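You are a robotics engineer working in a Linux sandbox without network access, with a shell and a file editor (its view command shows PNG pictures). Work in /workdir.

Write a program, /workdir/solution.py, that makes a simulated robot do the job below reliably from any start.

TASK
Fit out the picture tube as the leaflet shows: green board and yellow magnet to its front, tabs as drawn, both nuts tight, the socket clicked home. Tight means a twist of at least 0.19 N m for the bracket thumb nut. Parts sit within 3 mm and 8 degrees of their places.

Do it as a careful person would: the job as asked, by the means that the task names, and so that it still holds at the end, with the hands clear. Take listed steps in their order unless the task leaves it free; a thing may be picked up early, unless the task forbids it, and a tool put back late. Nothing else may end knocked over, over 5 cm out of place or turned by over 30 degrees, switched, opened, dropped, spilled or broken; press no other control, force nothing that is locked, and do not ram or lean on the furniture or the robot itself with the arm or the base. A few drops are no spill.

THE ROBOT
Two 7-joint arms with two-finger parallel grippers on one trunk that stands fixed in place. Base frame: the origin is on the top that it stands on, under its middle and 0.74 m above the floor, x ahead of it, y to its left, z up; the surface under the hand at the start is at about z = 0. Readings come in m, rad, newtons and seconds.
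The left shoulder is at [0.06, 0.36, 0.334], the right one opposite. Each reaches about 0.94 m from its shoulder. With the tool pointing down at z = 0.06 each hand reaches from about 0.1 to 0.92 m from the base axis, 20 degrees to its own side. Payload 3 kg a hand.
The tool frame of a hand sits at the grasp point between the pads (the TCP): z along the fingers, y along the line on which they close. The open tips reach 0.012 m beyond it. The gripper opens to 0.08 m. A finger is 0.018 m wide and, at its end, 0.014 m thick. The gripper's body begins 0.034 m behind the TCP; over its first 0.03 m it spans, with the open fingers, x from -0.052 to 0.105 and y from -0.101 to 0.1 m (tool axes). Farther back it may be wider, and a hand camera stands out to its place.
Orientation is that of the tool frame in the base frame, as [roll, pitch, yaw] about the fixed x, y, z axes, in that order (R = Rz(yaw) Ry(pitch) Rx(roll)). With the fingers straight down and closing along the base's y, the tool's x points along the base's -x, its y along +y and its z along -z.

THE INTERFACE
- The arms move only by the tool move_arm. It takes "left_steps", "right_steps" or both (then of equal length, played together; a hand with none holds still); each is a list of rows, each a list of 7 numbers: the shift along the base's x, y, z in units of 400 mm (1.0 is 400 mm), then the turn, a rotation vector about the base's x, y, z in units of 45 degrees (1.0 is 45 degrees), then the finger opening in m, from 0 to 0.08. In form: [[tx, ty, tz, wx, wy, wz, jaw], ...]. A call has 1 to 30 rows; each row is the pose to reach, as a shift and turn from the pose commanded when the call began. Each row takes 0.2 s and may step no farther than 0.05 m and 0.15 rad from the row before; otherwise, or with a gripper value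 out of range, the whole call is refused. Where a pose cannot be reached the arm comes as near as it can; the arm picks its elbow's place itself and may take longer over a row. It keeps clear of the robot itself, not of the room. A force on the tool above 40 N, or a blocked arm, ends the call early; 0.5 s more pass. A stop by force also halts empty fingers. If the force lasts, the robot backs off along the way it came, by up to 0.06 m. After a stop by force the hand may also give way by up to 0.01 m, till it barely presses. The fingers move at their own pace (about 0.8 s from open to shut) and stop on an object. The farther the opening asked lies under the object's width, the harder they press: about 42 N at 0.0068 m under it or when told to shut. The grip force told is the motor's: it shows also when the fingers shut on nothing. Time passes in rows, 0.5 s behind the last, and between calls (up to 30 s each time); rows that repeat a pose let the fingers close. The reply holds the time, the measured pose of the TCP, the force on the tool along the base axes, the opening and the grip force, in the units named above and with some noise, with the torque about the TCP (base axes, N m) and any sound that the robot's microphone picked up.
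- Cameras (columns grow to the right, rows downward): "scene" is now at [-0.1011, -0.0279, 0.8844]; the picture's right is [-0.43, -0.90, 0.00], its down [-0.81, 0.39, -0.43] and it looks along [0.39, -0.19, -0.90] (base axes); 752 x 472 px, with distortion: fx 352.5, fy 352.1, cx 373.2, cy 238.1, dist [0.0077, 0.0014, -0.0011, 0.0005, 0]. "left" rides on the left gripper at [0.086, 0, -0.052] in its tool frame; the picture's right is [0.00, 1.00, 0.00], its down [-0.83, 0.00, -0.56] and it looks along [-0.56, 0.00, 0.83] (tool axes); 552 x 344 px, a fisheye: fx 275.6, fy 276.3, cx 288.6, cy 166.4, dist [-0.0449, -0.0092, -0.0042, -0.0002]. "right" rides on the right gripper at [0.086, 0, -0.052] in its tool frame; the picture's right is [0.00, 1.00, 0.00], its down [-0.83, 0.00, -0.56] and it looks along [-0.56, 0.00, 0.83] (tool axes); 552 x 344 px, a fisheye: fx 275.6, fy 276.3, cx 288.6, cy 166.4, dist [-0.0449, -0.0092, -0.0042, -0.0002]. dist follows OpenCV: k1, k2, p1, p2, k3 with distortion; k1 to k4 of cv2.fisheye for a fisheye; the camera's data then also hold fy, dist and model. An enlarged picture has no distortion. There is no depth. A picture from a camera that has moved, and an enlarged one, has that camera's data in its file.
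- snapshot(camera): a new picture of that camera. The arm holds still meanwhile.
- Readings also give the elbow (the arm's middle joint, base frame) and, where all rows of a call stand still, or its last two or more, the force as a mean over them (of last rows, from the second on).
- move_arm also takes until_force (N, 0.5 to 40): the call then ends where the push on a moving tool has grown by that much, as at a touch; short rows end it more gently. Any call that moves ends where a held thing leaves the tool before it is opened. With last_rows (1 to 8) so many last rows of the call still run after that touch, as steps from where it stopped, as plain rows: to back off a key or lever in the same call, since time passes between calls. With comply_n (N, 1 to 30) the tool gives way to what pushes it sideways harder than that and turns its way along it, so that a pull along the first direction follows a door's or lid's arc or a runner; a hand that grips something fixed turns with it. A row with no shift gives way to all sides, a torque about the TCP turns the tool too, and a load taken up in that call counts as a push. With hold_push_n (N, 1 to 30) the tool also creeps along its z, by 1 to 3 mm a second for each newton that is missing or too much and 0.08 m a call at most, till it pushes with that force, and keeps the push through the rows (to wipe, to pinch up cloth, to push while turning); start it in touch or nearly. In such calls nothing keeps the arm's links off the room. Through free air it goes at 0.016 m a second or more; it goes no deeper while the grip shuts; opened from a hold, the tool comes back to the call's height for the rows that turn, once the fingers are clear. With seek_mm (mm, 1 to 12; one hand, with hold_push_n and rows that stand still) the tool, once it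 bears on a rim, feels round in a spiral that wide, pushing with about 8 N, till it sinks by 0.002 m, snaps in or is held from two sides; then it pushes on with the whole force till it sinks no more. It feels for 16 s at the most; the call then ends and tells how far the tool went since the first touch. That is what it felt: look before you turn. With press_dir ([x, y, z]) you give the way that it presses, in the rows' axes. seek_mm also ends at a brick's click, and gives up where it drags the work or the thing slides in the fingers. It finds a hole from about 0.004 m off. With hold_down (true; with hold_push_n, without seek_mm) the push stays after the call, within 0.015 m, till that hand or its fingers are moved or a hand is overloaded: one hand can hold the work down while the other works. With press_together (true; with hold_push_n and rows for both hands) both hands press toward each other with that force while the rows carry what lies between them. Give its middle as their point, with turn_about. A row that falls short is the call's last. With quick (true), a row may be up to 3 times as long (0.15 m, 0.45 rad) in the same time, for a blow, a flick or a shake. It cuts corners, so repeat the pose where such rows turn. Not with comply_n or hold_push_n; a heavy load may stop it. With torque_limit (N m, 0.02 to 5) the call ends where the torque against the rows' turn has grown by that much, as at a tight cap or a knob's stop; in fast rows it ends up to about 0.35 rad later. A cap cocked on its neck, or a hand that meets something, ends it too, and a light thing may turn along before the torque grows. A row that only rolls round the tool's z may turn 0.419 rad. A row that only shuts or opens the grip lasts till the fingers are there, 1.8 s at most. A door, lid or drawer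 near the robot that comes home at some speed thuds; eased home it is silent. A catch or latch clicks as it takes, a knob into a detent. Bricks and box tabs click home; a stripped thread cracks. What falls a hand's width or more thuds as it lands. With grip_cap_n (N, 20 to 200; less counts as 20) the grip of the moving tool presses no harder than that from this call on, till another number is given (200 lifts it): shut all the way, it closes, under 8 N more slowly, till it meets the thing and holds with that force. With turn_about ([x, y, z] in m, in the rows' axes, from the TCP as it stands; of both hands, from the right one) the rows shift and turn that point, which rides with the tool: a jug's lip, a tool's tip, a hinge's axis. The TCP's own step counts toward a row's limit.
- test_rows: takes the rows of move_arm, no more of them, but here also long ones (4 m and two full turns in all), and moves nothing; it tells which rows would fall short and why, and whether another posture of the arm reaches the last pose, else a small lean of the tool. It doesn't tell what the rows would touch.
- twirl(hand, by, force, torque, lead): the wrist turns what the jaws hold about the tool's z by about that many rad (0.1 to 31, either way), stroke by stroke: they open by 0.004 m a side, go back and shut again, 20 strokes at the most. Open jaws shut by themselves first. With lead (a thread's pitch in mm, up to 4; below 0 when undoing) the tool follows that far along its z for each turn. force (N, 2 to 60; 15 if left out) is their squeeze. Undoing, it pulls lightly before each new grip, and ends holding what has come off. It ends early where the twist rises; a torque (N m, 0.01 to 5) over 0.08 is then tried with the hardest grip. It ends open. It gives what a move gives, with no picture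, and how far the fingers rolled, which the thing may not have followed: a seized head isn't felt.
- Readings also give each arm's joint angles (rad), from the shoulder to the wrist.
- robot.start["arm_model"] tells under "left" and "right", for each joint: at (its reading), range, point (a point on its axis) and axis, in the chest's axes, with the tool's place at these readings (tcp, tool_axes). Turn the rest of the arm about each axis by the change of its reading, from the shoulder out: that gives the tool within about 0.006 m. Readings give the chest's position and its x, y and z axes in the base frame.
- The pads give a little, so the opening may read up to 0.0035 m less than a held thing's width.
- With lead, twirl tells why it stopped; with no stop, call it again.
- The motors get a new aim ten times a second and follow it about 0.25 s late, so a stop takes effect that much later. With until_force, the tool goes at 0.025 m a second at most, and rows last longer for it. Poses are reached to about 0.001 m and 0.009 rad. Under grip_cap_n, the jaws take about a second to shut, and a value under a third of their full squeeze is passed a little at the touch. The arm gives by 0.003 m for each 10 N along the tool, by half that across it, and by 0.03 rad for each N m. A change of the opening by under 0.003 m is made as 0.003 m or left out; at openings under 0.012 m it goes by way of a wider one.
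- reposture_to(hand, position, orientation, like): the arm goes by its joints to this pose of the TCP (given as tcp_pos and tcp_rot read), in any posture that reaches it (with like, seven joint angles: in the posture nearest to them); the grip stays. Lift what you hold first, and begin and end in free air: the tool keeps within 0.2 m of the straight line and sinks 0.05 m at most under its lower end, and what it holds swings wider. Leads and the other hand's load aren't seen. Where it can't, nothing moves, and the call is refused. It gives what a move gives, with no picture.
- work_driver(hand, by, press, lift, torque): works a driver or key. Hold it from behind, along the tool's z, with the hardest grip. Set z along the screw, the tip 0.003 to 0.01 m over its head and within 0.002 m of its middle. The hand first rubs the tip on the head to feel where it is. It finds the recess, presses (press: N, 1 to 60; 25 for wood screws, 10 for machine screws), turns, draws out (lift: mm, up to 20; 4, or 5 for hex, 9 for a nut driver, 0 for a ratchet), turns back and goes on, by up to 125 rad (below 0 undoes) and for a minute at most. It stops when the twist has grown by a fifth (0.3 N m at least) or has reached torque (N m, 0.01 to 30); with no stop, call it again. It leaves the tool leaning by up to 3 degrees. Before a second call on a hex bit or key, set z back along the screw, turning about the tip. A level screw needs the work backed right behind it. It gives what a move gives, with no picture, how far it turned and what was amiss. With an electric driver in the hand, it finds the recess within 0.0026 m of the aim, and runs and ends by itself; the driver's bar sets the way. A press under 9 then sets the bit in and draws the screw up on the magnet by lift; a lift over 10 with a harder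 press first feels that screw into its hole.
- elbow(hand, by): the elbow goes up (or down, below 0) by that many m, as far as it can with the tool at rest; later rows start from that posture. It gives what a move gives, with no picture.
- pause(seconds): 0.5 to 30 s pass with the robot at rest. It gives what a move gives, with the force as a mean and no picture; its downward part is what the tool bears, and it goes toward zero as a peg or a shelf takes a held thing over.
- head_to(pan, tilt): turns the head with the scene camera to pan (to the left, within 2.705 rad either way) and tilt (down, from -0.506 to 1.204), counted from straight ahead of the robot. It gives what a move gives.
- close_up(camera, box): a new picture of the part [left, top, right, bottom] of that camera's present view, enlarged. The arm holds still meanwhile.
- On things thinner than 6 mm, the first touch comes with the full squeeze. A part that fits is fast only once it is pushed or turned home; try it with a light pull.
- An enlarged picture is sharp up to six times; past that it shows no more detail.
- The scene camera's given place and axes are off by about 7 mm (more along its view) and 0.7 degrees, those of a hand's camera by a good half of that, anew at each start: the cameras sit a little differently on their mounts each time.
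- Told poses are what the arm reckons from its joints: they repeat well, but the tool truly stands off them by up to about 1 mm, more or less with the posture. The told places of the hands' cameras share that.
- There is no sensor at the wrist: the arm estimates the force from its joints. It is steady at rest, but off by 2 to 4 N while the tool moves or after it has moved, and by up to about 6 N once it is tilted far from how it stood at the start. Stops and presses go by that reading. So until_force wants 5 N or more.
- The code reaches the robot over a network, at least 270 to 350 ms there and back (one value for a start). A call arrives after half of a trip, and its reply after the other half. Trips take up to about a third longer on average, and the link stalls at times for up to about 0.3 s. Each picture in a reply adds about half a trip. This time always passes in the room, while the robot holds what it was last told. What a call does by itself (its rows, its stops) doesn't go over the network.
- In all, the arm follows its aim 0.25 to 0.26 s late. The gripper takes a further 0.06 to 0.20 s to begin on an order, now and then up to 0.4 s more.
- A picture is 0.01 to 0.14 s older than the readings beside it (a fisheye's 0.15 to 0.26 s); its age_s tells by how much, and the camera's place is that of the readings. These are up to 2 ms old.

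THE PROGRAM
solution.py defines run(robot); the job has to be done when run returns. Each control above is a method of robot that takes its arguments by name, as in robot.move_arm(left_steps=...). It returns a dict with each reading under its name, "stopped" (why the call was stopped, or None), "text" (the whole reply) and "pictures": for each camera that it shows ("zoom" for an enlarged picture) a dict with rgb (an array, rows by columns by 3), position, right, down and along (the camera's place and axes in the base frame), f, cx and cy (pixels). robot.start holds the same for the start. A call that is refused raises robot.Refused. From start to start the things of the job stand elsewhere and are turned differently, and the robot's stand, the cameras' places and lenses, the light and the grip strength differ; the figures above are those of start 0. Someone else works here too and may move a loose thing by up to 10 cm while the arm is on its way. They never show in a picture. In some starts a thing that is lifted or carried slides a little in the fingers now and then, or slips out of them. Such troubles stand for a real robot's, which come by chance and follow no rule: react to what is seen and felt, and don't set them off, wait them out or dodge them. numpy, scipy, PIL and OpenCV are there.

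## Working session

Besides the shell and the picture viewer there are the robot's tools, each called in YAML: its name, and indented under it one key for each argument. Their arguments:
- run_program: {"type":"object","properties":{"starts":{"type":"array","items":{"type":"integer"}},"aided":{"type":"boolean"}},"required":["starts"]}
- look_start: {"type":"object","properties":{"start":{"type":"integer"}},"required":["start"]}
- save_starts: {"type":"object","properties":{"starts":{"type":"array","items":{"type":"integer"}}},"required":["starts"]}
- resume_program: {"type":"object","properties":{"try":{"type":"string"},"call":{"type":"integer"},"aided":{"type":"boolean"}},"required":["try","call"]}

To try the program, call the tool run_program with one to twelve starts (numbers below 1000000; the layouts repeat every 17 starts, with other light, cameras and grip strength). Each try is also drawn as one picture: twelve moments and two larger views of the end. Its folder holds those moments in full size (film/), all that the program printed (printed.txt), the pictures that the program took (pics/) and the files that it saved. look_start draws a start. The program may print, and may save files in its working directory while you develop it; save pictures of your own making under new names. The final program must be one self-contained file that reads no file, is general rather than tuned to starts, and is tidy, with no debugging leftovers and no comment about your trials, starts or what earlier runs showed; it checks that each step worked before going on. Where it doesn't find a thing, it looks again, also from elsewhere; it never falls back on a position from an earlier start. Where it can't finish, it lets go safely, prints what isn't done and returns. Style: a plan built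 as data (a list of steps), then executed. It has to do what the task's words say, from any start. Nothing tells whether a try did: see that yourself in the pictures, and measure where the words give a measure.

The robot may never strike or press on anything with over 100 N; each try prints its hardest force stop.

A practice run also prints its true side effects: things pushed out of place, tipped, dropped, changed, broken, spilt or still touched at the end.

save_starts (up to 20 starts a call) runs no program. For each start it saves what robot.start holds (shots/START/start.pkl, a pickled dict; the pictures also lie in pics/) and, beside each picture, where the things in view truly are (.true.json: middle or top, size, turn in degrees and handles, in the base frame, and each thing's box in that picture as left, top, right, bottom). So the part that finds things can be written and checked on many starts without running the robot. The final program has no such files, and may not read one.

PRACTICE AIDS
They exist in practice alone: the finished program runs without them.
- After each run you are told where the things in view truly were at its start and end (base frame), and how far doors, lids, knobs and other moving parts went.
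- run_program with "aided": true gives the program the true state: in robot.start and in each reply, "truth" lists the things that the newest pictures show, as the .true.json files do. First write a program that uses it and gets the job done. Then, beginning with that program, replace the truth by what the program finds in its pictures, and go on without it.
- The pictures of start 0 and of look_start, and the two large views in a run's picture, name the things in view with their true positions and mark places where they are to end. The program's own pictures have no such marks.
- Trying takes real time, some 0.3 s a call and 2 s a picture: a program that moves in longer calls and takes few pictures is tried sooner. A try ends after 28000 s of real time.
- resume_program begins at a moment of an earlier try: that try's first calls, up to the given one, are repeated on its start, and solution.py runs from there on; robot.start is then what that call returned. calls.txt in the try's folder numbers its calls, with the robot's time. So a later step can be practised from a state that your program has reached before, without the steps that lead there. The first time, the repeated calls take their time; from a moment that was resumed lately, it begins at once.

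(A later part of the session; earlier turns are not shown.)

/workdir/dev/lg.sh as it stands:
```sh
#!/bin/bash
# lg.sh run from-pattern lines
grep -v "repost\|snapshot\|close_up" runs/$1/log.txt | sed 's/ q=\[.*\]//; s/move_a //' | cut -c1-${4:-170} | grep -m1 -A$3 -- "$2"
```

run_program:
  starts: [15,10,13,1,4,16]
  aided: true

```text
start 15: the program ran to its end; ended at 764 s after 356 calls; force stops 0; side effects: none; picture: runs/034_start15/film.png
truly, at the start (base frame, m): rubber cushion ring middle [0.294, -0.23, 0.004], turned 54.0 degrees; deflection yoke middle [0.266, -0.306, 0.016], turned -91.0 degrees; yoke bracket middle [0.224, -0.584, 0.017], turned 7.0 degrees; red centring ring middle [0.306, -0.137, 0.004], turned -54.0 degrees; blue centring ring middle [0.366, -0.227, 0.004], turned 73.0 degrees; focus magnet middle [0.166, -0.137, 0.007], turned -115.0 degrees; ion trap middle [0.353, -0.296, 0.005], turned 81.0 degrees; bracket thumb nut middle [0.336, -0.581, 0.007], turned -172.0 degrees; bracket thumb nut middle [0.174, -0.661, 0.007], turned -92.0 degrees; neck socket middle [0.391, -0.546, 0.009], turned -86.0 degrees; picture tube leaflet middle [0.568, -0.399, 0.133], turned -103.0 degrees; picture tube middle [0.257, -0.45, 0.086], turned -90.0 degrees; bracket rest middle [0.224, -0.584, 0.007], turned -83.0 degrees; turret leaflet middle [0.564, 0.18, 0.133], turned -90.0 degrees; tall glass tube middle [0.229, -0.748, 0.053], turned -90.0 degrees; detent star middle [0.32, -0.04, 0.006], turned -90.0 degrees
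truly, at the end (base frame, m): rubber cushion ring middle [0.256, -0.449, 0.072], turned -26.0 degrees; deflection yoke middle [0.255, -0.449, 0.092], turned -89.0 degrees; yoke bracket middle [0.256, -0.45, 0.111], turned 89.0 degrees; red centring ring middle [0.252, -0.444, 0.117], turned -138.0 degrees; blue centring ring middle [0.252, -0.455, 0.125], turned -40.0 degrees; focus magnet middle [0.256, -0.45, 0.136], turned 155.0 degrees; ion trap middle [0.25, -0.45, 0.148], turned -88.0 degrees; bracket thumb nut middle [0.256, -0.515, 0.12], turned -119.0 degrees; bracket thumb nut middle [0.257, -0.383, 0.12], turned 151.0 degrees; neck socket middle [0.256, -0.449, 0.173], turned 0.0 degrees; picture tube middle [0.256, -0.449, 0.086], turned -90.0 degrees; green channel strip middle [0.324, 0.34, 0.039], turned -90.0 degrees; bracket rest middle [0.224, -0.584, 0.007], turned -83.0 degrees; brown channel strip middle [0.324, 0.3, 0.039], turned -90.0 degrees; white channel strip middle [0.274, 0.34, 0.039], turned -90.0 degrees; red channel strip middle [0.274, 0.3, 0.039], turned -90.0 degrees
The picture tube is fitted out.

start 10: the program ran to its end; ended at 943 s after 436 calls; force stops 0; side effects: none; picture: runs/034_start10/film.png
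truly, at the start (base frame, m): rubber cushion ring middle [0.458, -0.392, 0.004], turned 89.0 degrees; deflection yoke middle [0.232, -0.263, 0.016], turned 98.0 degrees; yoke bracket middle [0.253, -0.542, 0.017], turned 0.0 degrees; red centring ring middle [0.42, -0.058, 0.004], turned 151.0 degrees; blue centring ring middle [0.433, -0.224, 0.004], turned -9.0 degrees; focus magnet middle [0.297, -0.183, 0.007], turned -110.0 degrees; ion trap middle [0.382, -0.409, 0.005], turned 113.0 degrees; bracket thumb nut middle [0.13, -0.484, 0.007], turned 13.0 degrees; bracket thumb nut middle [0.248, -0.624, 0.007], turned -88.0 degrees; neck socket middle [0.413, -0.577, 0.009], turned 100.0 degrees; picture tube middle [0.257, -0.4, 0.086], turned -90.0 degrees; bracket rest middle [0.253, -0.542, 0.007], turned -90.0 degrees; tall glass tube middle [0.229, -0.698, 0.053], turned -90.0 degrees; picture tube leaflet middle [0.61, -0.44, 0.133], turned -92.0 degrees; yellow coil can middle [0.177, -0.698, 0.037], turned -90.0 degrees; black metal tube middle [0.229, -0.748, 0.036], turned -90.0 degrees
truly, at the end (base frame, m): rubber cushion ring middle [0.255, -0.4, 0.072], turned -77.0 degrees; deflection yoke middle [0.254, -0.4, 0.092], turned -89.0 degrees; yoke bracket middle [0.256, -0.4, 0.111], turned -91.0 degrees; red centring ring middle [0.25, -0.394, 0.117], turned -139.0 degrees; blue centring ring middle [0.251, -0.404, 0.125], turned -43.0 degrees; focus magnet middle [0.256, -0.4, 0.136], turned -141.0 degrees; ion trap middle [0.25, -0.399, 0.148], turned -91.0 degrees; bracket thumb nut middle [0.256, -0.334, 0.12], turned 80.0 degrees; bracket thumb nut middle [0.254, -0.466, 0.12], turned -162.0 degrees; neck socket middle [0.255, -0.4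, 0.173], turned -136.0 degrees; picture tube middle [0.255, -0.4, 0.086], turned -91.0 degrees; green channel strip middle [0.324, 0.39, 0.039], turned -90.0 degrees; brown channel strip middle [0.324, 0.35, 0.039], turned -90.0 degrees; bracket rest middle [0.253, -0.542, 0.007], turned -90.0 degrees; white channel strip middle [0.274, 0.39, 0.039], turned -90.0 degrees; red channel strip middle [0.274, 0.35, 0.039], turned -90.0 degrees
fit the red centring ring: the arm was stopped on its way
The picture tube is fitted out.

start 13: the program ran to its end; ended at 911 s after 414 calls; force stops 0; side effects: none; picture: runs/034_start13/film.png
truly, at the start (base frame, m): rubber cushion ring middle [0.024, -0.182, 0.004], turned 174.0 degrees; deflection yoke middle [0.313, -0.298, 0.016], turned 14.0 degrees; yoke bracket middle [0.199, -0.578, 0.017], turned -9.0 degrees; red centring ring middle [0.386, -0.441, 0.004], turned -131.0 degrees; blue centring ring middle [0.298, -0.125, 0.004], turned 169.0 degrees; focus magnet middle [0.141, -0.26, 0.007], turned -115.0 degrees; ion trap middle [0.431, -0.35, 0.005], turned 65.0 degrees; bracket thumb nut middle [0.152, -0.672, 0.007], turned 74.0 degrees; bracket thumb nut middle [0.386, -0.647, 0.007], turned -81.0 degrees; neck socket middle [0.447, -0.512, 0.009], turned 156.0 degrees; picture tube middle [0.257, -0.45, 0.086], turned -90.0 degrees; turret leaflet middle [0.564, 0.18, 0.133], turned -90.0 degrees; picture tube leaflet middle [0.597, -0.497, 0.133], turned -96.0 degrees; bracket rest middle [0.199, -0.578, 0.007], turned -99.0 degrees; detent star middle [0.32, -0.04, 0.006], turned -90.0 degrees; retaining plate middle [0.31, 0.045, 0.007], turned -90.0 degrees
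truly, at the end (base frame, m): deflection yoke middle [0.252, -0.45, 0.092], turned -92.0 degrees; yoke bracket middle [0.254, -0.45, 0.111], turned -92.0 degrees; red centring ring middle [0.248, -0.444, 0.117], turned -140.0 degrees; blue centring ring middle [0.248, -0.455, 0.125], turned -45.0 degrees; focus magnet middle [0.253, -0.45, 0.136], turned -145.0 degrees; ion trap middle [0.248, -0.45, 0.148], turned -93.0 degrees; bracket thumb nut middle [0.256, -0.383, 0.12], turned -64.0 degrees; bracket thumb nut middle [0.25, -0.515, 0.12], turned 59.0 degrees; neck socket middle [0.253, -0.449, 0.173], turned -92.0 degrees; picture tube middle [0.253, -0.449, 0.086], turned -92.0 degrees; green channel strip middle [0.324, 0.34, 0.039], turned -90.0 degrees; bracket rest middle [0.199, -0.578, 0.007], turned -99.0 degrees; brown channel strip middle [0.324, 0.3, 0.039], turned -90.0 degrees; white channel strip middle [0.274, 0.34, 0.039], turned -90.0 degrees; red channel strip middle [0.274, 0.3, 0.039], turned -90.0 degrees; teal channel strip middle [0.224, 0.34, 0.039], turned -90.0 degrees
The picture tube is fitted out.

start 1: the program ran to its end; ended at 933 s after 439 calls; force stops 0; side effects: none; picture: runs/034_start1/film.png
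truly, at the start (base frame, m): rubber cushion ring middle [0.097, -0.021, 0.004], turned -6.0 degrees; deflection yoke middle [0.066, -0.154, 0.016], turned -62.0 degrees; yoke bracket middle [0.271, -0.389, 0.017], turned -8.0 degrees; red centring ring middle [0.344, -0.07, 0.004], turned 168.0 degrees; blue centring ring middle [0.155, -0.15, 0.004], turned -177.0 degrees; focus magnet middle [0.214, -0.097, 0.007], turned -96.0 degrees; ion trap middle [0.288, 0.028, 0.005], turned -23.0 degrees; bracket thumb nut middle [0.179, -0.461, 0.007], turned -74.0 degrees; bracket thumb nut middle [0.286, -0.461, 0.007], turned -102.0 degrees; neck socket middle [0.378, -0.471, 0.009], turned -89.0 degrees; bracket rest middle [0.271, -0.389, 0.007], turned -98.0 degrees; picture tube middle [0.257, -0.25, 0.086], turned -90.0 degrees; tall glass tube middle [0.229, -0.548, 0.053], turned -90.0 degrees; picture tube leaflet middle [0.55, -0.211, 0.133], turned -101.0 degrees; yellow coil can middle [0.177, -0.548, 0.037], turned -90.0 degrees; black metal tube middle [0.229, -0.598, 0.036], turned -90.0 degrees
truly, at the end (base frame, m): deflection yoke middle [0.256, -0.25, 0.092], turned -90.0 degrees; yoke bracket middle [0.256, -0.251, 0.111], turned 90.0 degrees; red centring ring middle [0.252, -0.245, 0.117], turned -139.0 degrees; blue centring ring middle [0.252, -0.255, 0.125], turned -43.0 degrees; focus magnet middle [0.257, -0.251, 0.136], turned -127.0 degrees; ion trap middle [0.251, -0.25, 0.148], turned -91.0 degrees; bracket thumb nut middle [0.257, -0.184, 0.122], turned -148.0 degrees; bracket thumb nut middle [0.257, -0.316, 0.12], turned -138.0 degrees; neck socket middle [0.257, -0.25, 0.173], turned 89.0 degrees; picture tube middle [0.257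, -0.25, 0.086], turned -90.0 degrees; turret leaflet middle [0.564, 0.38, 0.133], turned -90.0 degrees; bracket rest middle [0.271, -0.389, 0.007], turned -98.0 degrees; brown channel strip middle [0.324, 0.5, 0.039], turned -90.0 degrees; turret drum middle [0.27, 0.38, 0.081], turned -90.0 degrees; picture tube leaflet middle [0.55, -0.211, 0.133], turned -101.0 degrees; red channel strip middle [0.274, 0.5, 0.039], turned -90.0 degrees
fit the blue centring ring: the blue centring ring isn't where it was
The picture tube is fitted out.

start 4: the program ran to its end; ended at 1018 s after 459 calls; force stops 0; side effects: none; picture: runs/034_start4/film.png
truly, at the start (base frame, m): rubber cushion ring middle [0.137, -0.216, 0.004], turned -107.0 degrees; deflection yoke middle [0.161, -0.094, 0.016], turned 77.0 degrees; yoke bracket middle [0.255, -0.381, 0.017], turned 7.0 degrees; red centring ring middle [0.397, -0.011, 0.004], turned -139.0 degrees; blue centring ring middle [0.441, -0.165, 0.004], turned 17.0 degrees; focus magnet middle [0.307, 0.013, 0.007], turned 51.0 degrees; ion trap middle [0.199, 0.017, 0.005], turned -37.0 degrees; bracket thumb nut middle [0.208, -0.455, 0.007], turned -112.0 degrees; bracket thumb nut middle [0.372, -0.366, 0.007], turned -53.0 degrees; neck socket middle [0.44, -0.341, 0.009], turned -64.0 degrees; picture tube leaflet middle [0.591, -0.136, 0.133], turned -88.0 degrees; tall glass tube middle [0.229, -0.548, 0.053], turned -90.0 degrees; black metal tube middle [0.229, -0.598, 0.036], turned -90.0 degrees; yellow coil can middle [0.177, -0.548, 0.037], turned -90.0 degrees; red metal tube middle [0.177, -0.598, 0.036], turned -90.0 degrees; chassis leaflet middle [0.414, -0.815, 0.133],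 turned -90.0 degrees
truly, at the end (base frame, m): deflection yoke middle [0.256, -0.249, 0.092], turned -91.0 degrees; yoke bracket middle [0.256, -0.249, 0.111], turned 89.0 degrees; red centring ring middle [0.252, -0.244, 0.117], turned -139.0 degrees; blue centring ring middle [0.252, -0.254, 0.125], turned -44.0 degrees; focus magnet middle [0.256, -0.248, 0.136], turned -60.0 degrees; ion trap middle [0.251, -0.249, 0.148], turned -91.0 degrees; bracket thumb nut middle [0.257, -0.183, 0.12], turned -94.0 degrees; bracket thumb nut middle [0.255, -0.315, 0.12], turned -31.0 degrees; neck socket middle [0.256, -0.249, 0.173], turned 89.0 degrees; picture tube middle [0.256, -0.249, 0.086], turned -91.0 degrees; turret leaflet middle [0.564, 0.38, 0.133], turned -90.0 degrees; bracket rest middle [0.255, -0.381, 0.007], turned -83.0 degrees; brown channel strip middle [0.324, 0.5, 0.039], turned -90.0 degrees; turret drum middle [0.27, 0.38, 0.081], turned -90.0 degrees; red channel strip middle [0.274, 0.5, 0.039], turned -90.0 degrees; green channel strip middle [0.324, 0.54, 0.039], turned -90.0 degrees
fit the rubber cushion ring: the rubber cushion ring isn't in the hand
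fit the rubber cushion ring: the rubber cushion ring isn't in the hand
The picture tube is fitted out.

start 16: the program ran to its end; ended at 1012 s after 461 calls; force stops 0; side effects: none; picture: runs/034_start16/film.png
truly, at the start (base frame, m): rubber cushion ring middle [0.211, -0.224, 0.004], turned 96.0 degrees; deflection yoke middle [0.341, -0.207, 0.016], turned -11.0 degrees; yoke bracket middle [0.238, -0.492, 0.017], turned 1.0 degrees; red centring ring middle [0.087, -0.011, 0.004], turned -76.0 degrees; blue centring ring middle [0.137, -0.194, 0.004], turned 114.0 degrees; focus magnet middle [0.249, -0.037, 0.007], turned -99.0 degrees; ion trap middle [0.33, -0.124, 0.005], turned -153.0 degrees; bracket thumb nut middle [0.22, -0.572, 0.007], turned -60.0 degrees; bracket thumb nut middle [0.379, -0.442, 0.007], turned -87.0 degrees; neck socket middle [0.375, -0.579, 0.009], turned -58.0 degrees; picture tube leaflet middle [0.585, -0.355, 0.133], turned -92.0 degrees; tall glass tube middle [0.229, -0.648, 0.053], turned -90.0 degrees; bracket rest middle [0.238, -0.492, 0.007], turned -89.0 degrees; picture tube middle [0.257, -0.35, 0.086], turned -90.0 degrees; black metal tube middle [0.229, -0.698, 0.036], turned -90.0 degrees; turret leaflet middle [0.564, 0.28, 0.133], turned -90.0 degrees
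truly, at the end (base frame, m): rubber cushion ring middle [0.257, -0.35, 0.072], turned -43.0 degrees; deflection yoke middle [0.257, -0.351, 0.092], turned -90.0 degrees; yoke bracket middle [0.257, -0.351, 0.111], turned 89.0 degrees; red centring ring middle [0.087, -0.011, 0.004], turned -76.0 degrees; blue centring ring middle [0.137, -0.194, 0.004], turned 114.0 degrees; focus magnet middle [0.249, -0.037, 0.007], turned -99.0 degrees; ion trap middle [0.33, -0.124, 0.005], turned -153.0 degrees; bracket thumb nut middle [0.258, -0.285, 0.12], turned -109.0 degrees; bracket thumb nut middle [0.256, -0.417, 0.12], turned -105.0 degrees; neck socket middle [0.375, -0.579, 0.009], turned -58.0 degrees; channel knob middle [0.24, 0.045, 0.01], turned -90.0 degrees; nylon collar middle [0.25, 0.105, 0.005], turned -90.0 degrees; turret thumb nut middle [0.225, 0.16, 0.007], turned -90.0 degrees; detent star middle [0.32, 0.06, 0.006], turned -90.0 degrees; retaining plate middle [0.31, 0.145, 0.007], turned -90.0 degrees; turret drum middle [0.27, 0.28, 0.081], turned -90.0 degrees
fit the rubber cushion ring: the hand met something beside the rubber cushion ring
fit the red centring ring: the red centring ring isn't where it was
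fit the red centring ring: the red centring ring isn't where it was
fit the red centring ring: the red centring ring isn't where it was
fit the red centring ring: the red centring ring isn't where it was
fit the red centring ring: the red centring ring isn't where it was
Not done: fit the red centring ring; fit the blue centring ring; fit the focus magnet; fit the ion trap; fit the neck socket; take the hand clear
```

```bash
cd /workdir; dev/lg.sh 034_start1 "^tighten bracket thumb nut-1" 200 135 | grep -B200 -m1 "^fit red" | tail -22; echo; dev/lg.sh 034_start10 "^fit red" 400 | grep -B4 -A3 -m1 PRINT;  grep -B4 -m1 "PRINT" runs/034_start10/log.txt | cut -c1-250
```

```text
   #243 t=589 (10.6) p=[0.2573, -0.1839, 0.1324] w=0.0337 g=0 F=[-0.6, -0.3, 0.4] Tz=0.01 
   #244 t=591 (2.5) p=[0.2571, -0.1841, 0.1324] w=0.0247 g=25 F=[-1.8, -1.7, 0.3] Tz=0.02 
   #245 t=593 (4.4) p=[0.2574, -0.1841, 0.1322] w=0.0247 g=25 F=[-0.6, -0.2, 1.8] Tz=0.1 
   #246 t=595 (1.9) p=[0.2574, -0.1841, 0.1321] w=0.0337 g=0 F=[-0.5, -0.2, 1.7] Tz=0.11 
   #247 t=604 (11.1) p=[0.2574, -0.1838, 0.1324] w=0.0347 g=0 F=[-0.9, -1.5, 0.4] Tz=-0.07 
   #248 t=605 (3.0) p=[0.257, -0.1841, 0.1324] w=0.0247 g=26 F=[-1.6, -0.9, 0.3] Tz=0.02 
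   #249 t=608 (7.2) p=[0.2571, -0.1841, 0.1321] w=0.0247 g=25 F=[-1.0, -0.9, 0.9] Tz=0.12 stopped in row 6 (right hand): the torque gre
   #250 t=610 (2.4) p=[0.2571, -0.1841, 0.1321] w=0.0347 g=0 F=[-1.5, -1.2, 0.1] Tz=0.15 
   #251 t=612 (2.4) p=[0.2571, -0.1847, 0.1325] w=0.0347 g=0 F=[-1.1, -1.0, 1.3] Tz=-0.07 
   #252 t=613 (2.7) p=[0.2573, -0.1846, 0.1325] w=0.0247 g=24 F=[-0.1, -0.5, 1.4] Tz=-0.13 
   #253 t=615 (6.1) p=[0.2569, -0.1846, 0.1322] w=0.0247 g=24 F=[-1.9, -1.3, 1.6] Tz=0.1 stopped in row 4 (right hand): the torque grew
   #254 t=617 (4.8) p=[0.2568, -0.1845, 0.1322] w=0.0247 g=25 F=[-0.2, -2.2, 0.8] Tz=0.13 
   #255 t=619 (2.4) p=[0.2568, -0.1845, 0.1321] w=0.0347 g=0 F=[-0.8, -1.8, 1.0] Tz=0.16 
   #256 t=621 (2.1) p=[0.2568, -0.1847, 0.1325] w=0.0347 g=0 F=[-0.7, -0.2, 1.4] Tz=-0.14 
sight bracket thumb nut-1 [0.113, 0.12]
     fit sight share 0.54 (256.8 -184.1 114.8) az -179.6 tilt 0.0
     fit sight share 0.19 (256.1 -183.3 120.4) az -179.6 tilt 0.0
  -> seen (256.8 -184.1 114.8) az -179.6 tilt 0.0 truth ([0.257, -0.184, 0.122], -148.0, 0)
   #258 t=623 (1.2) p=[0.2569, -0.1847, 0.1324] w=0.0417 g=0 F=[-0.7, -0.3, 1.3] Tz=-0.14 
   #259 t=624 (0.9) p=[0.2569, -0.1847, 0.1324] w=0.0417 g=0 F=[-0.9, -0.3, 0.7] Tz=-0.13 
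   #260 t=625 (1.3) p=[0.2555, -0.1335, 0.1317] w=0.0417 g=0 F=[-0.2, -0.9, -0.4] Tz=-0.02 
fit red centring ring

   #281 t=665 (1.6) p=[0.416, -0.067, 0.0164] w=0.0500 g=0 F=[-0.4, -3.2, 0.4] Tz=0.07 
   #282 t=667 (2.1) p=[0.4162, -0.0668, 0.0166] w=0.0324 g=30 F=[-0.4, -3.3, -0.1] Tz=0.1 
   #283 t=669 (1.7) p=[0.4155, -0.066, 0.0764] w=0.0324 g=30 F=[-0.6, -3.9, -1.3] Tz=0.0 
  cpu 1 s
PRINT fit the red centring ring: the arm was stopped on its way
back_off
release
   #286 t=675 (1.3) p=[0.4154, -0.0664, 0.0766] w=0.0502 g=0 F=[-0.7, -3.3, -2.3] Tz=0.0 
   #283 move_a t=669 (1.7) p=[0.4155, -0.066, 0.0764] w=0.0324 g=30 F=[-0.6, -3.9, -1.3] Tz=0.0 
  cpu 1 s
   #284 repost t=671 (2.4) p=[0.4374, -0.0653, 0.0982] w=0.0000 g=21 F=[-1.4, -4.0, 0.5] Tz=0.14 q=[-0.77, 0.85, 1.07, 2.44, -2.15, 0.23, -1.96] stopped (right hand): the held thing left the tool; the commanded pose is now the measured one
   #285 repost t=673 (1.3) p=[0.4155, -0.0664, 0.0765] w=0.0000 g=21 F=[-0.4, -3.6, -2.3] Tz=0.02 q=[-0.63, 0.89, 0.86, 2.34, -2.21, -0.09, -2.4] 
PRINT fit the red centring ring: the arm was stopped on its way
```

```bash
cd /workdir; for r in 16 4; do dev/lg.sh 034_start$r "^pick rubber" 3000 180| grep -B4 "PRINT" | head -11;echo; done; dev/lg.sh 034_start1 "^pick blue" 3 180; dev/lg.sh 034_start16 "^pick red" 3000 | grep "^pick red\|sightings red\|-> red"; grep -h "inspect (" runs/034_start1[053]/log.txt | tr -d '\n' | sed 's/  inspect (array//g; s/np.float64//g' | cut -c1-100
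```

```text
   #43 t=114 (16.5) p=[0.2735, -0.3096, 0.2211] w=0.0580 g=0 F=[-0.3, 2.1, 0.8] Tz=0.17 
     sightings rubber cushion ring ['0.87 (210.6 -223.8 -0.9) az 0.0 tilt 0.0']
   #46 t=119 (1.1) p=[0.2101, -0.2219, 0.0359] w=0.0580 g=0 F=[-0.1, 0.1, 0.8] Tz=0.21 
   #47 t=121 (1.7) p=[0.2106, -0.2204, 0.0229] w=0.0580 g=0 F=[0.4, 0.7, 1.3] Tz=0.14 stopped in row 7 (right hand): the force on the tool changed by as much as was asked; the comm
PRINT fit the rubber cushion ring: the hand met something beside the rubber cushion ring
--
ways red centring ring red centring ring(91.5 -11.3 0.0) az -163.8 tilt 0.0
pick red centring ring(91.5 -11.3 0.0) az -163.8 tilt 0.0 score 0.103 side -10 lean 45 slide 0.000
   #292 t=687 (1.5) p=[0.2563, -0.2338, 0.1322] w=0.0497 g=0 F=[-1.0, -0.5, -0.3] Tz=0.01 
     sightings red centring ring []
PRINT fit the red centring ring: the red centring ring isn't where it was

     sightings rubber cushion ring ['0.84 (137.0 -214.5 1.0) az 0.0 tilt 0.0']
   #48 t=124 (0.8) p=[0.1367, -0.2128, 0.0363] w=0.0579 g=0 F=[1.0, 2.3, -1.2] Tz=-0.11 
   #49 t=126 (1.9) p=[0.1361, -0.2122, 0.0157] w=0.0579 g=0 F=[0.7, 0.7, 0.7] Tz=-0.07 
   #50 t=128 (1.5) p=[0.136, -0.2123, 0.0156] w=0.0363 g=18 F=[0.4, -0.1, -0.6] Tz=-0.13 stopped in row 2 (right hand): the held thing left the tool; the commanded pose is now the 
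PRINT fit the rubber cushion ring: the rubber cushion ring isn't in the hand
--
   #90 t=222 (1.4) p=[0.1369, -0.2122, 0.0365] w=0.0579 g=0 F=[-0.4, 0.5, -1.0] Tz=0.01 
   #91 t=225 (3.7) p=[0.137, -0.2126, 0.0157] w=0.0579 g=0 F=[0.3, 1.2, -1.9] Tz=0.0 
   #92 t=226 (1.7) p=[0.137, -0.2128, 0.0155] w=0.0390 g=7 F=[0.3, 1.1, -2.3] Tz=0.01 stopped in row 2 (right hand): the held thing left the tool; the commanded pose is now the mea
   #93 t=228 (1.4) p=[0.1366, -0.2125, 0.0749] w=0.0396 g=0 F=[0.4, 0.7, -2.8] Tz=-0.27 
PRINT fit the rubber cushion ring: the rubber cushion ring isn't in the hand

pick blue centring ring(154.1 -156.5 0.0) az 89.5 tilt 0.0 score 0.114 side 200 lean 10 slide 0.000
   #281 t=663 (3.4) p=[0.257, -0.2469, 0.2058] w=0.0503 g=0 F=[-0.7, -1.5, 0.3] Tz=0.08 
     sightings blue centring ring ['0.76 (154.5 -156.0 -0.0) az 92.3 tilt 0.0', '0.19 (156.5 -161.5 0.5) az 96.2 tilt 0.0']
   #286 t=671 (1.3) p=[0.1545, -0.155, 0.0339] w=0.0503 g=0 F=[-1.1, -1.0, 0.9] Tz=-0.03 
pick red centring ring(91.5 -11.3 0.0) az -163.8 tilt 0.0 score 0.103 side -10 lean 45 slide 0.000
     sightings red centring ring []
  -> red centring ring(92.6 -11.6 0.0) az -165.7 tilt 0.0 truth ([0.087, -0.011, 0.004], -76.0)
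pick red centring ring(92.6 -11.6 0.0) az -165.7 tilt 0.0 score 0.106 side -10 lean 45 slide 0.000
     sightings red centring ring ['0.24 (90.0 -8.6 0.1) az -7.0 tilt 0.0']
  -> red centring ring(93.4 -11.7 0.0) az -165.8 tilt 0.0 truth ([0.087, -0.011, 0.004], -76.0)
pick red centring ring(93.4 -11.7 0.0) az -165.8 tilt 0.0 score 0.109 side 5 lean 45 slide 0.000
     sightings red centring ring []
  -> red centring ring(91.6 -11.3 0.0) az -163.3 tilt 0.0 truth ([0.087, -0.011, 0.004], -76.0)
pick red centring ring(91.6 -11.3 0.0) az -163.3 tilt 0.0 score 0.103 side -10 lean 45 slide 0.000
     sightings red centring ring ['0.23 (88.3 -11.4 -0.7) az 41.4 tilt 0.0', '0.22 (88.9 -8.5 -0.1) az -15.8 tilt 0.0']
  -> red centring ring(92.9 -11.5 0.0) az -165.5 tilt 0.0 truth ([0.087, -0.011, 0.004], -76.0)
pick red centring ring(92.9 -11.5 0.0) az -165.5 tilt 0.0 score 0.107 side -10 lean 45 slide 0.000
     sightings red centring ring ['0.24 (87.9 -11.1 0.3) az 10.7 tilt 0.0', '0.23 (87.9 -7.2 -0.2) az -16.9 tilt 0.0']
([-0.0816,  0.1099,  1.9424]), (0.0))([ 0.0536, -0.035 , -0.5989]), (1.3045571722390719))([0.0267, 0
```

```bash
cd /workdir; ls; wc -l src/*; cat dev/mk.sh; cat src/a_head.py src/c_arm.py src/d_parts.py
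```

```text
dev
pics
runs
shots
solution.py
src
start0
   74 src/a_head.py
  260 src/b_kin.py
  124 src/c_arm.py
  144 src/d_parts.py
  184 src/e_view.py
  123 src/f_scene.py
  180 src/g_plan.py
   30 src/h_eye.py
  420 src/i_job.py
   41 src/y_plan.py
 1580 total
#!/bin/bash
# mk.sh extra files... -> solution.py
cd /workdir; cat src/[a-y]_*.py "$@" > solution.py; python3 -c "import ast;ast.parse(open('/workdir/solution.py').read())"
"""Fit out the picture tube as its leaflet shows, working with the right arm and its hand camera.

Lengths are in metres and angles in radians, in the robot's base frame. The job is the list PLAN at the end.
"""
from dataclasses import dataclass, field, replace

import cv2
import numpy as np
from scipy import ndimage
from scipy.optimize import least_squares
from scipy.spatial.transform import Rotation

MM = 0.001
DEG = np.pi / 180
UP = np.array([0.0, 0.0, 1.0])


class Failed(Exception):
    """A step did not work."""


class NoWay(Failed):
    """The arm has no free way to a pose."""


class Bumped(Failed):
    """The arm met something."""


def wrap(angle, period=2 * np.pi):
    return (angle + period / 2) % period - period / 2


def heading(azimuth):
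    return np.array([np.cos(azimuth), np.sin(azimuth), 0.0])


def azimuth_of(vector):
    return np.arctan2(vector[1], vector[0])


def pose(position=(0, 0, 0), turn=(0, 0, 0)):
    """A 4x4 pose from a position and a rotation vector."""
    T = np.eye(4)
    T[:3, :3] = Rotation.from_rotvec(turn).as_matrix()
    T[:3, 3] = position
    return T


def level(position, azimuth=0.0):
    return pose(position, (0, 0, azimuth))


def shifted(T, shift):
    return pose(shift) @ T


def apply(T, points):
    return points @ T[:3, :3].T + T[:3, 3]


def turn_between(A, B):
    """The rotation vector, in base axes, that takes the axes of A to those of B."""
    return Rotation.from_matrix(B[:3, :3] @ A[:3, :3].T).as_rotvec()


def tool_pose(position, azimuth, lean=0.0):
    """Fingers down with the camera toward `azimuth`; `lean` tips the wrist away from the camera."""
    T = pose(position)
    T[:3, 0] = heading(azimuth) * np.cos(lean) + UP * np.sin(lean)
    T[:3, 2] = heading(azimuth) * np.sin(lean) - UP * np.cos(lean)
    T[:3, 1] = np.cross(T[:3, 2], T[:3, 0])
    return T


# ---------------------------------------------------------------- driving the arm

class Arm:
    """The right arm: its last readings, straight moves, and free moves by its joints."""

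    def __init__(self, robot):
        self.robot = robot
        self.kin = Kinematics(robot.start, "right")
        self.space = Space(self.kin)
        self.jaw, self.load = 0.08, None
        self.note(robot.start)

    def note(self, reply):
        self.T = pose(reply["right_tcp_pos"], Rotation.from_euler("xyz", reply["right_tcp_rot"]).as_rotvec())
        self.joints = np.array(reply["right_joint angles"])
        self.width, self.squeeze = reply["right_width"], reply["right_gripper_force"]
        self.force = np.array(reply.get("right_mean force", reply["right_contact_force"]))
        self.stopped = reply["stopped"]
        return reply

    def play(self, rows, **options):
        """Run rows of (shift, turn, opening), given from the present pose."""
        steps = [[*map(float, np.r_[np.array(shift) / 0.4, np.array(turn) / (np.pi / 4), jaw])]
                 for shift, turn, jaw in rows]
        self.jaw = rows[-1][2]
        return self.note(self.robot.move_arm(right_steps=steps, **options))

    def glide(self, goal, step=0.03, **options):
        """Move the tool in a straight line to the pose `goal`."""
        shift, turn = goal[:3, 3] - self.T[:3, 3], turn_between(self.T, goal)
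        n = int(np.clip(np.ceil(max(np.linalg.norm(shift) / step, np.linalg.norm(turn) / 0.12)), 1, 30))
        return self.play([(shift * t, turn * t, self.jaw) for t in np.arange(1, n + 1) / n], **options)

    def lower(self, goal, step=.003, **options):
        """Move the tool straight down to the pose `goal`, making good any offset sideways in the first row."""
        shift, turn = goal[:3, 3] - self.T[:3, 3], turn_between(self.T, goal)
        n = int(np.clip(np.ceil(abs(shift[2]) / step), 1, 30))
        return self.play([(shift * (1, 1, t), turn, self.jaw) for t in np.arange(1, n + 1) / n], **options)

    def nudge(self, shift, **options):
        return self.glide(shifted(self.T, shift), **options)

    def set_jaw(self, opening, **options):
        return self.play([((0, 0, 0), (0, 0, 0), opening)] * 2, **options)

    def hop(self, joints, splits=2):
        """One move by the joints; where it is refused, it is tried in halves."""
        T = self.kin.tool(joints)
        try:
            self.note(self.robot.reposture_to(hand="right", position=T[:3, 3].tolist(), like=joints.tolist(),
                                              orientation=Rotation.from_matrix(T[:3, :3]).as_euler("xyz").tolist()))
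        except self.robot.Refused:
            if not splits:
                raise
            self.hop((self.joints + joints) / 2, splits - 1)
            if not self.stopped:
                self.hop(joints, splits - 1)

    def hops(self, a, b):
        """Cut a straight joint move into hops on which the tool keeps near a straight line."""
        way = self.kin.frames(np.linspace(a, b, 9))[:, 7, :3, 3]
        bow = np.linalg.norm(way - np.linspace(way[0], way[-1], 9), axis=1).max()
        if bow < 0.08 and min(way[0, 2], way[-1, 2]) - way[:, 2].min() < 0.02 and abs(b - a)[:6].max() < 1.7:
            return [b]
        return self.hops(a, (a + b) / 2) + self.hops((a + b) / 2, b)

    def travel(self, goal):
        """Go to the posture `goal` through free air; after a touch, go back and give that way up."""
        for _ in range(5):
            path = self.space.path(self.joints, goal, hand_points(max(self.jaw, self.width), self.load))
            if path is None:
                break
            try:
                for q in [q for a, b in zip(path, path[1:]) for q in self.hops(a, b)]:
                    before = self.joints
                    self.hop(q)
                    if self.stopped:
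                        self.hop(before)
                        raise Bumped("the arm was stopped on its way")
                    if abs(self.joints - q).max() > 0.3:
                        break
                else:
                    return
            except self.robot.Refused:
                continue
        raise NoWay("no free way for the arm")

    def course(self, poses, hand, near=None, keep=3):
        """The easiest postures at the first of `poses` from which the others follow smoothly: [(score, joints)].

        The score is the least room that the way leaves to the joints' ends, the robot and the things around.
        """
        room, own, _ = self.space.hand_gaps(np.array(poses), hand)
        limit, layers = min(0.2, (room.min() - .0015) * 25, (own.min() - SELF_GAP) * 11), []
        for T in poses:
            q = self.kin.postures(T) if limit > 0 else []
            if not len(q):
                return []
            room, own = self.space.arm_gaps(q)
            layers.append((q, np.minimum(np.min([(room - .006) * 7, (own - SELF_GAP) * 11, self.kin.margin(q)], 0), limit)))
        q, score = layers[-1]
        for before, here in layers[-2::-1]:
            close = abs(before[:, None] - q[None]).max(-1) < 0.5
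            q, score = before, np.minimum(here, np.where(close, score, -1).max(1))
        q, score = q[score > 0], score[score > 0]
        score = score + 0.1 * self.kin.margin(q)
        if near is not None:
            score = score - 0.012 * joint_distance(q, near)
        found = []
        for k in np.argsort(-score):
            if len(found) < keep and all(joint_distance(q[k], other) > 1 for _, other in found):
                found.append((score[k], q[k]))
        return found

    def reach(self, poses):
        """Go to the first of `poses`, in a posture from which the others can follow."""
        for _, joints in self.course(poses, hand_points(max(self.jaw, self.width)), self.joints):
            try:
                return self.travel(joints)
            except NoWay:
                continue
        raise NoWay("the arm can't get there")


# ---------------------------------------------------------------- the things

def circle(radius, height, facing=0, centre=(0, 0)):
    """Edge points round a level circle, each as (place, direction, way it faces): up, out (1) or in (-1)."""
    angles = np.linspace(0, 2 * np.pi, max(6, int(2 * np.pi * radius / (1.5 * MM))), endpoint=False)
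    out = np.c_[np.cos(angles), np.sin(angles), 0 * angles]
    return np.stack([out * radius + (*centre, height), np.cross(UP, out), facing * out + (0 if facing else UP)], 1)


def oblong(back, front, half, height, facing=0, step=MM, sides=4):
    """Edge points round a level oblong; with three sides, the back is left out."""
    corners, edges = np.array([(back, -half, height), (front, -half, height), (front, half, height), (back, half, height)]), []
    for a, b in zip(corners[:sides], np.roll(corners, -1, 0)):
        length = np.linalg.norm(b - a)
        along = (b - a) / length
        edges += [(a + along * s, along, np.cross(along, UP) if facing else UP)
                  for s in np.arange(step, length - step / 2, step)]
    return np.array(edges)


def ring(radius, height, lip=.0116):
    """The edges of a ring whose bore is chamfered to fit the tube's neck."""
    return [circle(radius, height), circle(lip, height), circle(.0105, height - MM),
            circle(radius, 0, 1), circle(.0105, MM, -1)]


# Colours are ranges of log(red / green) and log(blue / green), counted from those of the bench.
BENCH = ((-.09, .085), (-.075, .055))
GREY = ((.07, .28), (0, .27))
BEIGE = ((.12, .27), (-.03, .11))
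BRASS = ((.07, .46), (-.8, .26))
RUST = ((.45, 1.1), (-.35, .08))
BROWN = ((.22, 1.3), (-.9, .18))
SCARLET = ((.45, 2.5), (-.2, .35))
AZURE = ((-.8, .15), (.35, 1.3))


@dataclass(frozen=True)
class Nose:
    """A tab, board or magnet that stands out along a part's x; `tint` is the way its colour differs from the bench."""
    reach: float
    half: float
    bottom: float
    top: float
    tint: tuple


@dataclass(frozen=True, eq=False)
class Part:
    """A part's frame sits in the middle of its underside, with x along its nose or length."""
    name: str
    radius: float                   # half the width at which it is gripped
    height: float
    rims: list                      # its edges, without those of the nose
    face: float                     # a radius at which its top shows its colour
    colour: tuple
    nose: Nose = None
    foot: float = 0.0               # radius at the underside, where that is wider
    grip_height: float = 0.0        # least height of the pads' middle over the underside
    symmetry: int = 0               # how many turns look alike; 0 where any does
    lies_at: tuple = (0.0,)         # heights at which its underside may lie
    free: float = np.pi             # how far the closing line may turn from square to the nose
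    squeeze: float = 0.0            # the opening to ask for when gripping it

    def opening(self):
        return 2 * self.radius + .016

    def edges(self):
        n = self.nose
        return np.vstack(self.rims + [oblong(self.radius, n.reach, n.half, z, z < n.top, sides=3)
                                      for z in ((n.top, n.bottom) if n else ())])

    def outline(self):
        """Points on the part, in its own frame."""
        if self is BRACKET:
            return box_points((-.078, .078), (-.019, .019), (0, self.height), .02)
        rim = np.array([heading(a) for a in np.arange(12) * np.pi / 6])
        points = [rim * max(self.radius, self.foot), rim * self.radius + UP * self.height]
        if self.nose:
            n = self.nose
            points.append(box_points((self.radius, n.reach), (-n.half, n.half), (0, n.top), 1))
        return np.vstack(points)

    def obstacles(self, T):
        top = T[2, 3] + self.height
        if self is BRACKET:
            return [Block(T[:3, 3], azimuth_of(T[:3, 0]), (.078, .019), top)]
        found = [Pillar(T[:3, 3], max(self.radius, self.foot), top)]
        if self.nose:
            middle = apply(T, np.array([self.nose.reach / 2, 0, 0]))
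            found.append(Block(middle, azimuth_of(T[:3, 0]), (self.nose.reach / 2, self.nose.half), top))
        return found


REST_TOP, REST_HALF = .014, (.045, .022)                    # the wooden rest under the bracket
CUSHION = Part("rubber cushion ring", .021, .008, ring(.0208, .008, .01185), .0165, RUST, squeeze=.0395)
YOKE = Part("deflection yoke", .023, .032, [circle(.0231, .032), circle(.0106, .032)], .017, GREY,
            Nose(.028, .012, .015, .029, (-1, -1)), foot=.027, grip_height=.027, symmetry=1, free=38 * DEG)
BRACKET = Part("yoke bracket", .019, .005,
               [oblong(-.078, .078, .019, .005, step=2.5 * MM), oblong(-.078, .078, .019, 0, 1, step=5 * MM),
                circle(.01125, .005), circle(.004, .005, 0, (-.066, 0)), circle(.004, .005, 0, (.066, 0))],
               .015, GREY, grip_height=.005, symmetry=2, lies_at=(REST_TOP, 0.0), free=DEG)
NUT = Part("bracket thumb nut", .013, .014, [circle(.01255, .014), circle(.01255, 0, 1)] + 4 * [circle(.00345, .014)],
           .008, BRASS, grip_height=.012)
RED = Part("red centring ring", .017, .008, ring(.017, .008), .0143, SCARLET,
           Nose(.031, .005, .0005, .0075, (1, 0)), symmetry=1, free=44 * DEG)
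BLUE = replace(RED, name="blue centring ring", colour=AZURE, nose=replace(RED.nose, tint=(0, 1)))
MAGNET = Part("focus magnet", .0225, .014, ring(.0224, .0135, .01155) + [circle(.0219, .014)], .017, GREY)
TRAP = Part("ion trap", .0145, .010, ring(.0143, .010), .013, BRASS,
            Nose(.0251, .0079, .0005, .0095, (.3, -1)), symmetry=1, free=26 * DEG)
SOCKET = Part("neck socket", .013, .018, [circle(.01105, .018), circle(.0129, .0165), circle(.0129, 0, 1)]
              + [circle(r, .018, 0, heading(k * np.pi / 4)[:2] * .0075) for k in range(8) for r in (.0008, .0016)],
              .0045, BROWN, grip_height=.016, symmetry=8)

# The tube's frame sits on the bench under the neck, with x to its front.
STAND = np.vstack([oblong(-.058, .058, .080, .008, step=3 * MM), oblong(-.058, .058, .080, 0, 1, step=6 * MM)])
STAND_FACE = oblong(-.053, .053, .072, .008, step=.01)[:, 0]
ANODE = box_points((.034, .040), (-.004, .004), (.045, .045), .003)                 # the red spot on its front
CAP = np.vstack([circle(.00985, 0), circle(.00885, 0)])
PINS = np.array([heading(k * np.pi / 4) * .00525 for k in (0, 2, 3, 4, 5, 6, 7)])
NECK_RADIUS, CAP_TOP, PIN_TOP = .010, .164, .172
POST_SPAN, POST_TOP, STUD_TOP = .066, .108, .130
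THREAD_START = .120                 # where the underside of a nut comes to rest before it is turned
HOVER = .06                         # how far over a part the hand comes and goes


def tube_obstacles(T):
    """The bare tube on its stand."""
    turn, centre = azimuth_of(T[:3, 0]), T[:3, 3]
    found = [Block(centre, turn, (.058, .080), .008), Block(centre, turn, (.044, .057), .038),
             Block(centre, turn, (.034, .044), .055), Pillar(centre, .022, .068),
             Pillar(centre, NECK_RADIUS, CAP_TOP), Pillar(centre, .006, PIN_TOP)]
    for side in (-1, 1):
        post = apply(T, np.array([0, side * POST_SPAN, 0]))
        found += [Pillar(post, .0055, POST_TOP), Pillar(post, .003, STUD_TOP)]
    return found


@dataclass(eq=False)
class Thing:
    """A part and where it was last seen."""
    part: Part
    T: np.ndarray
```

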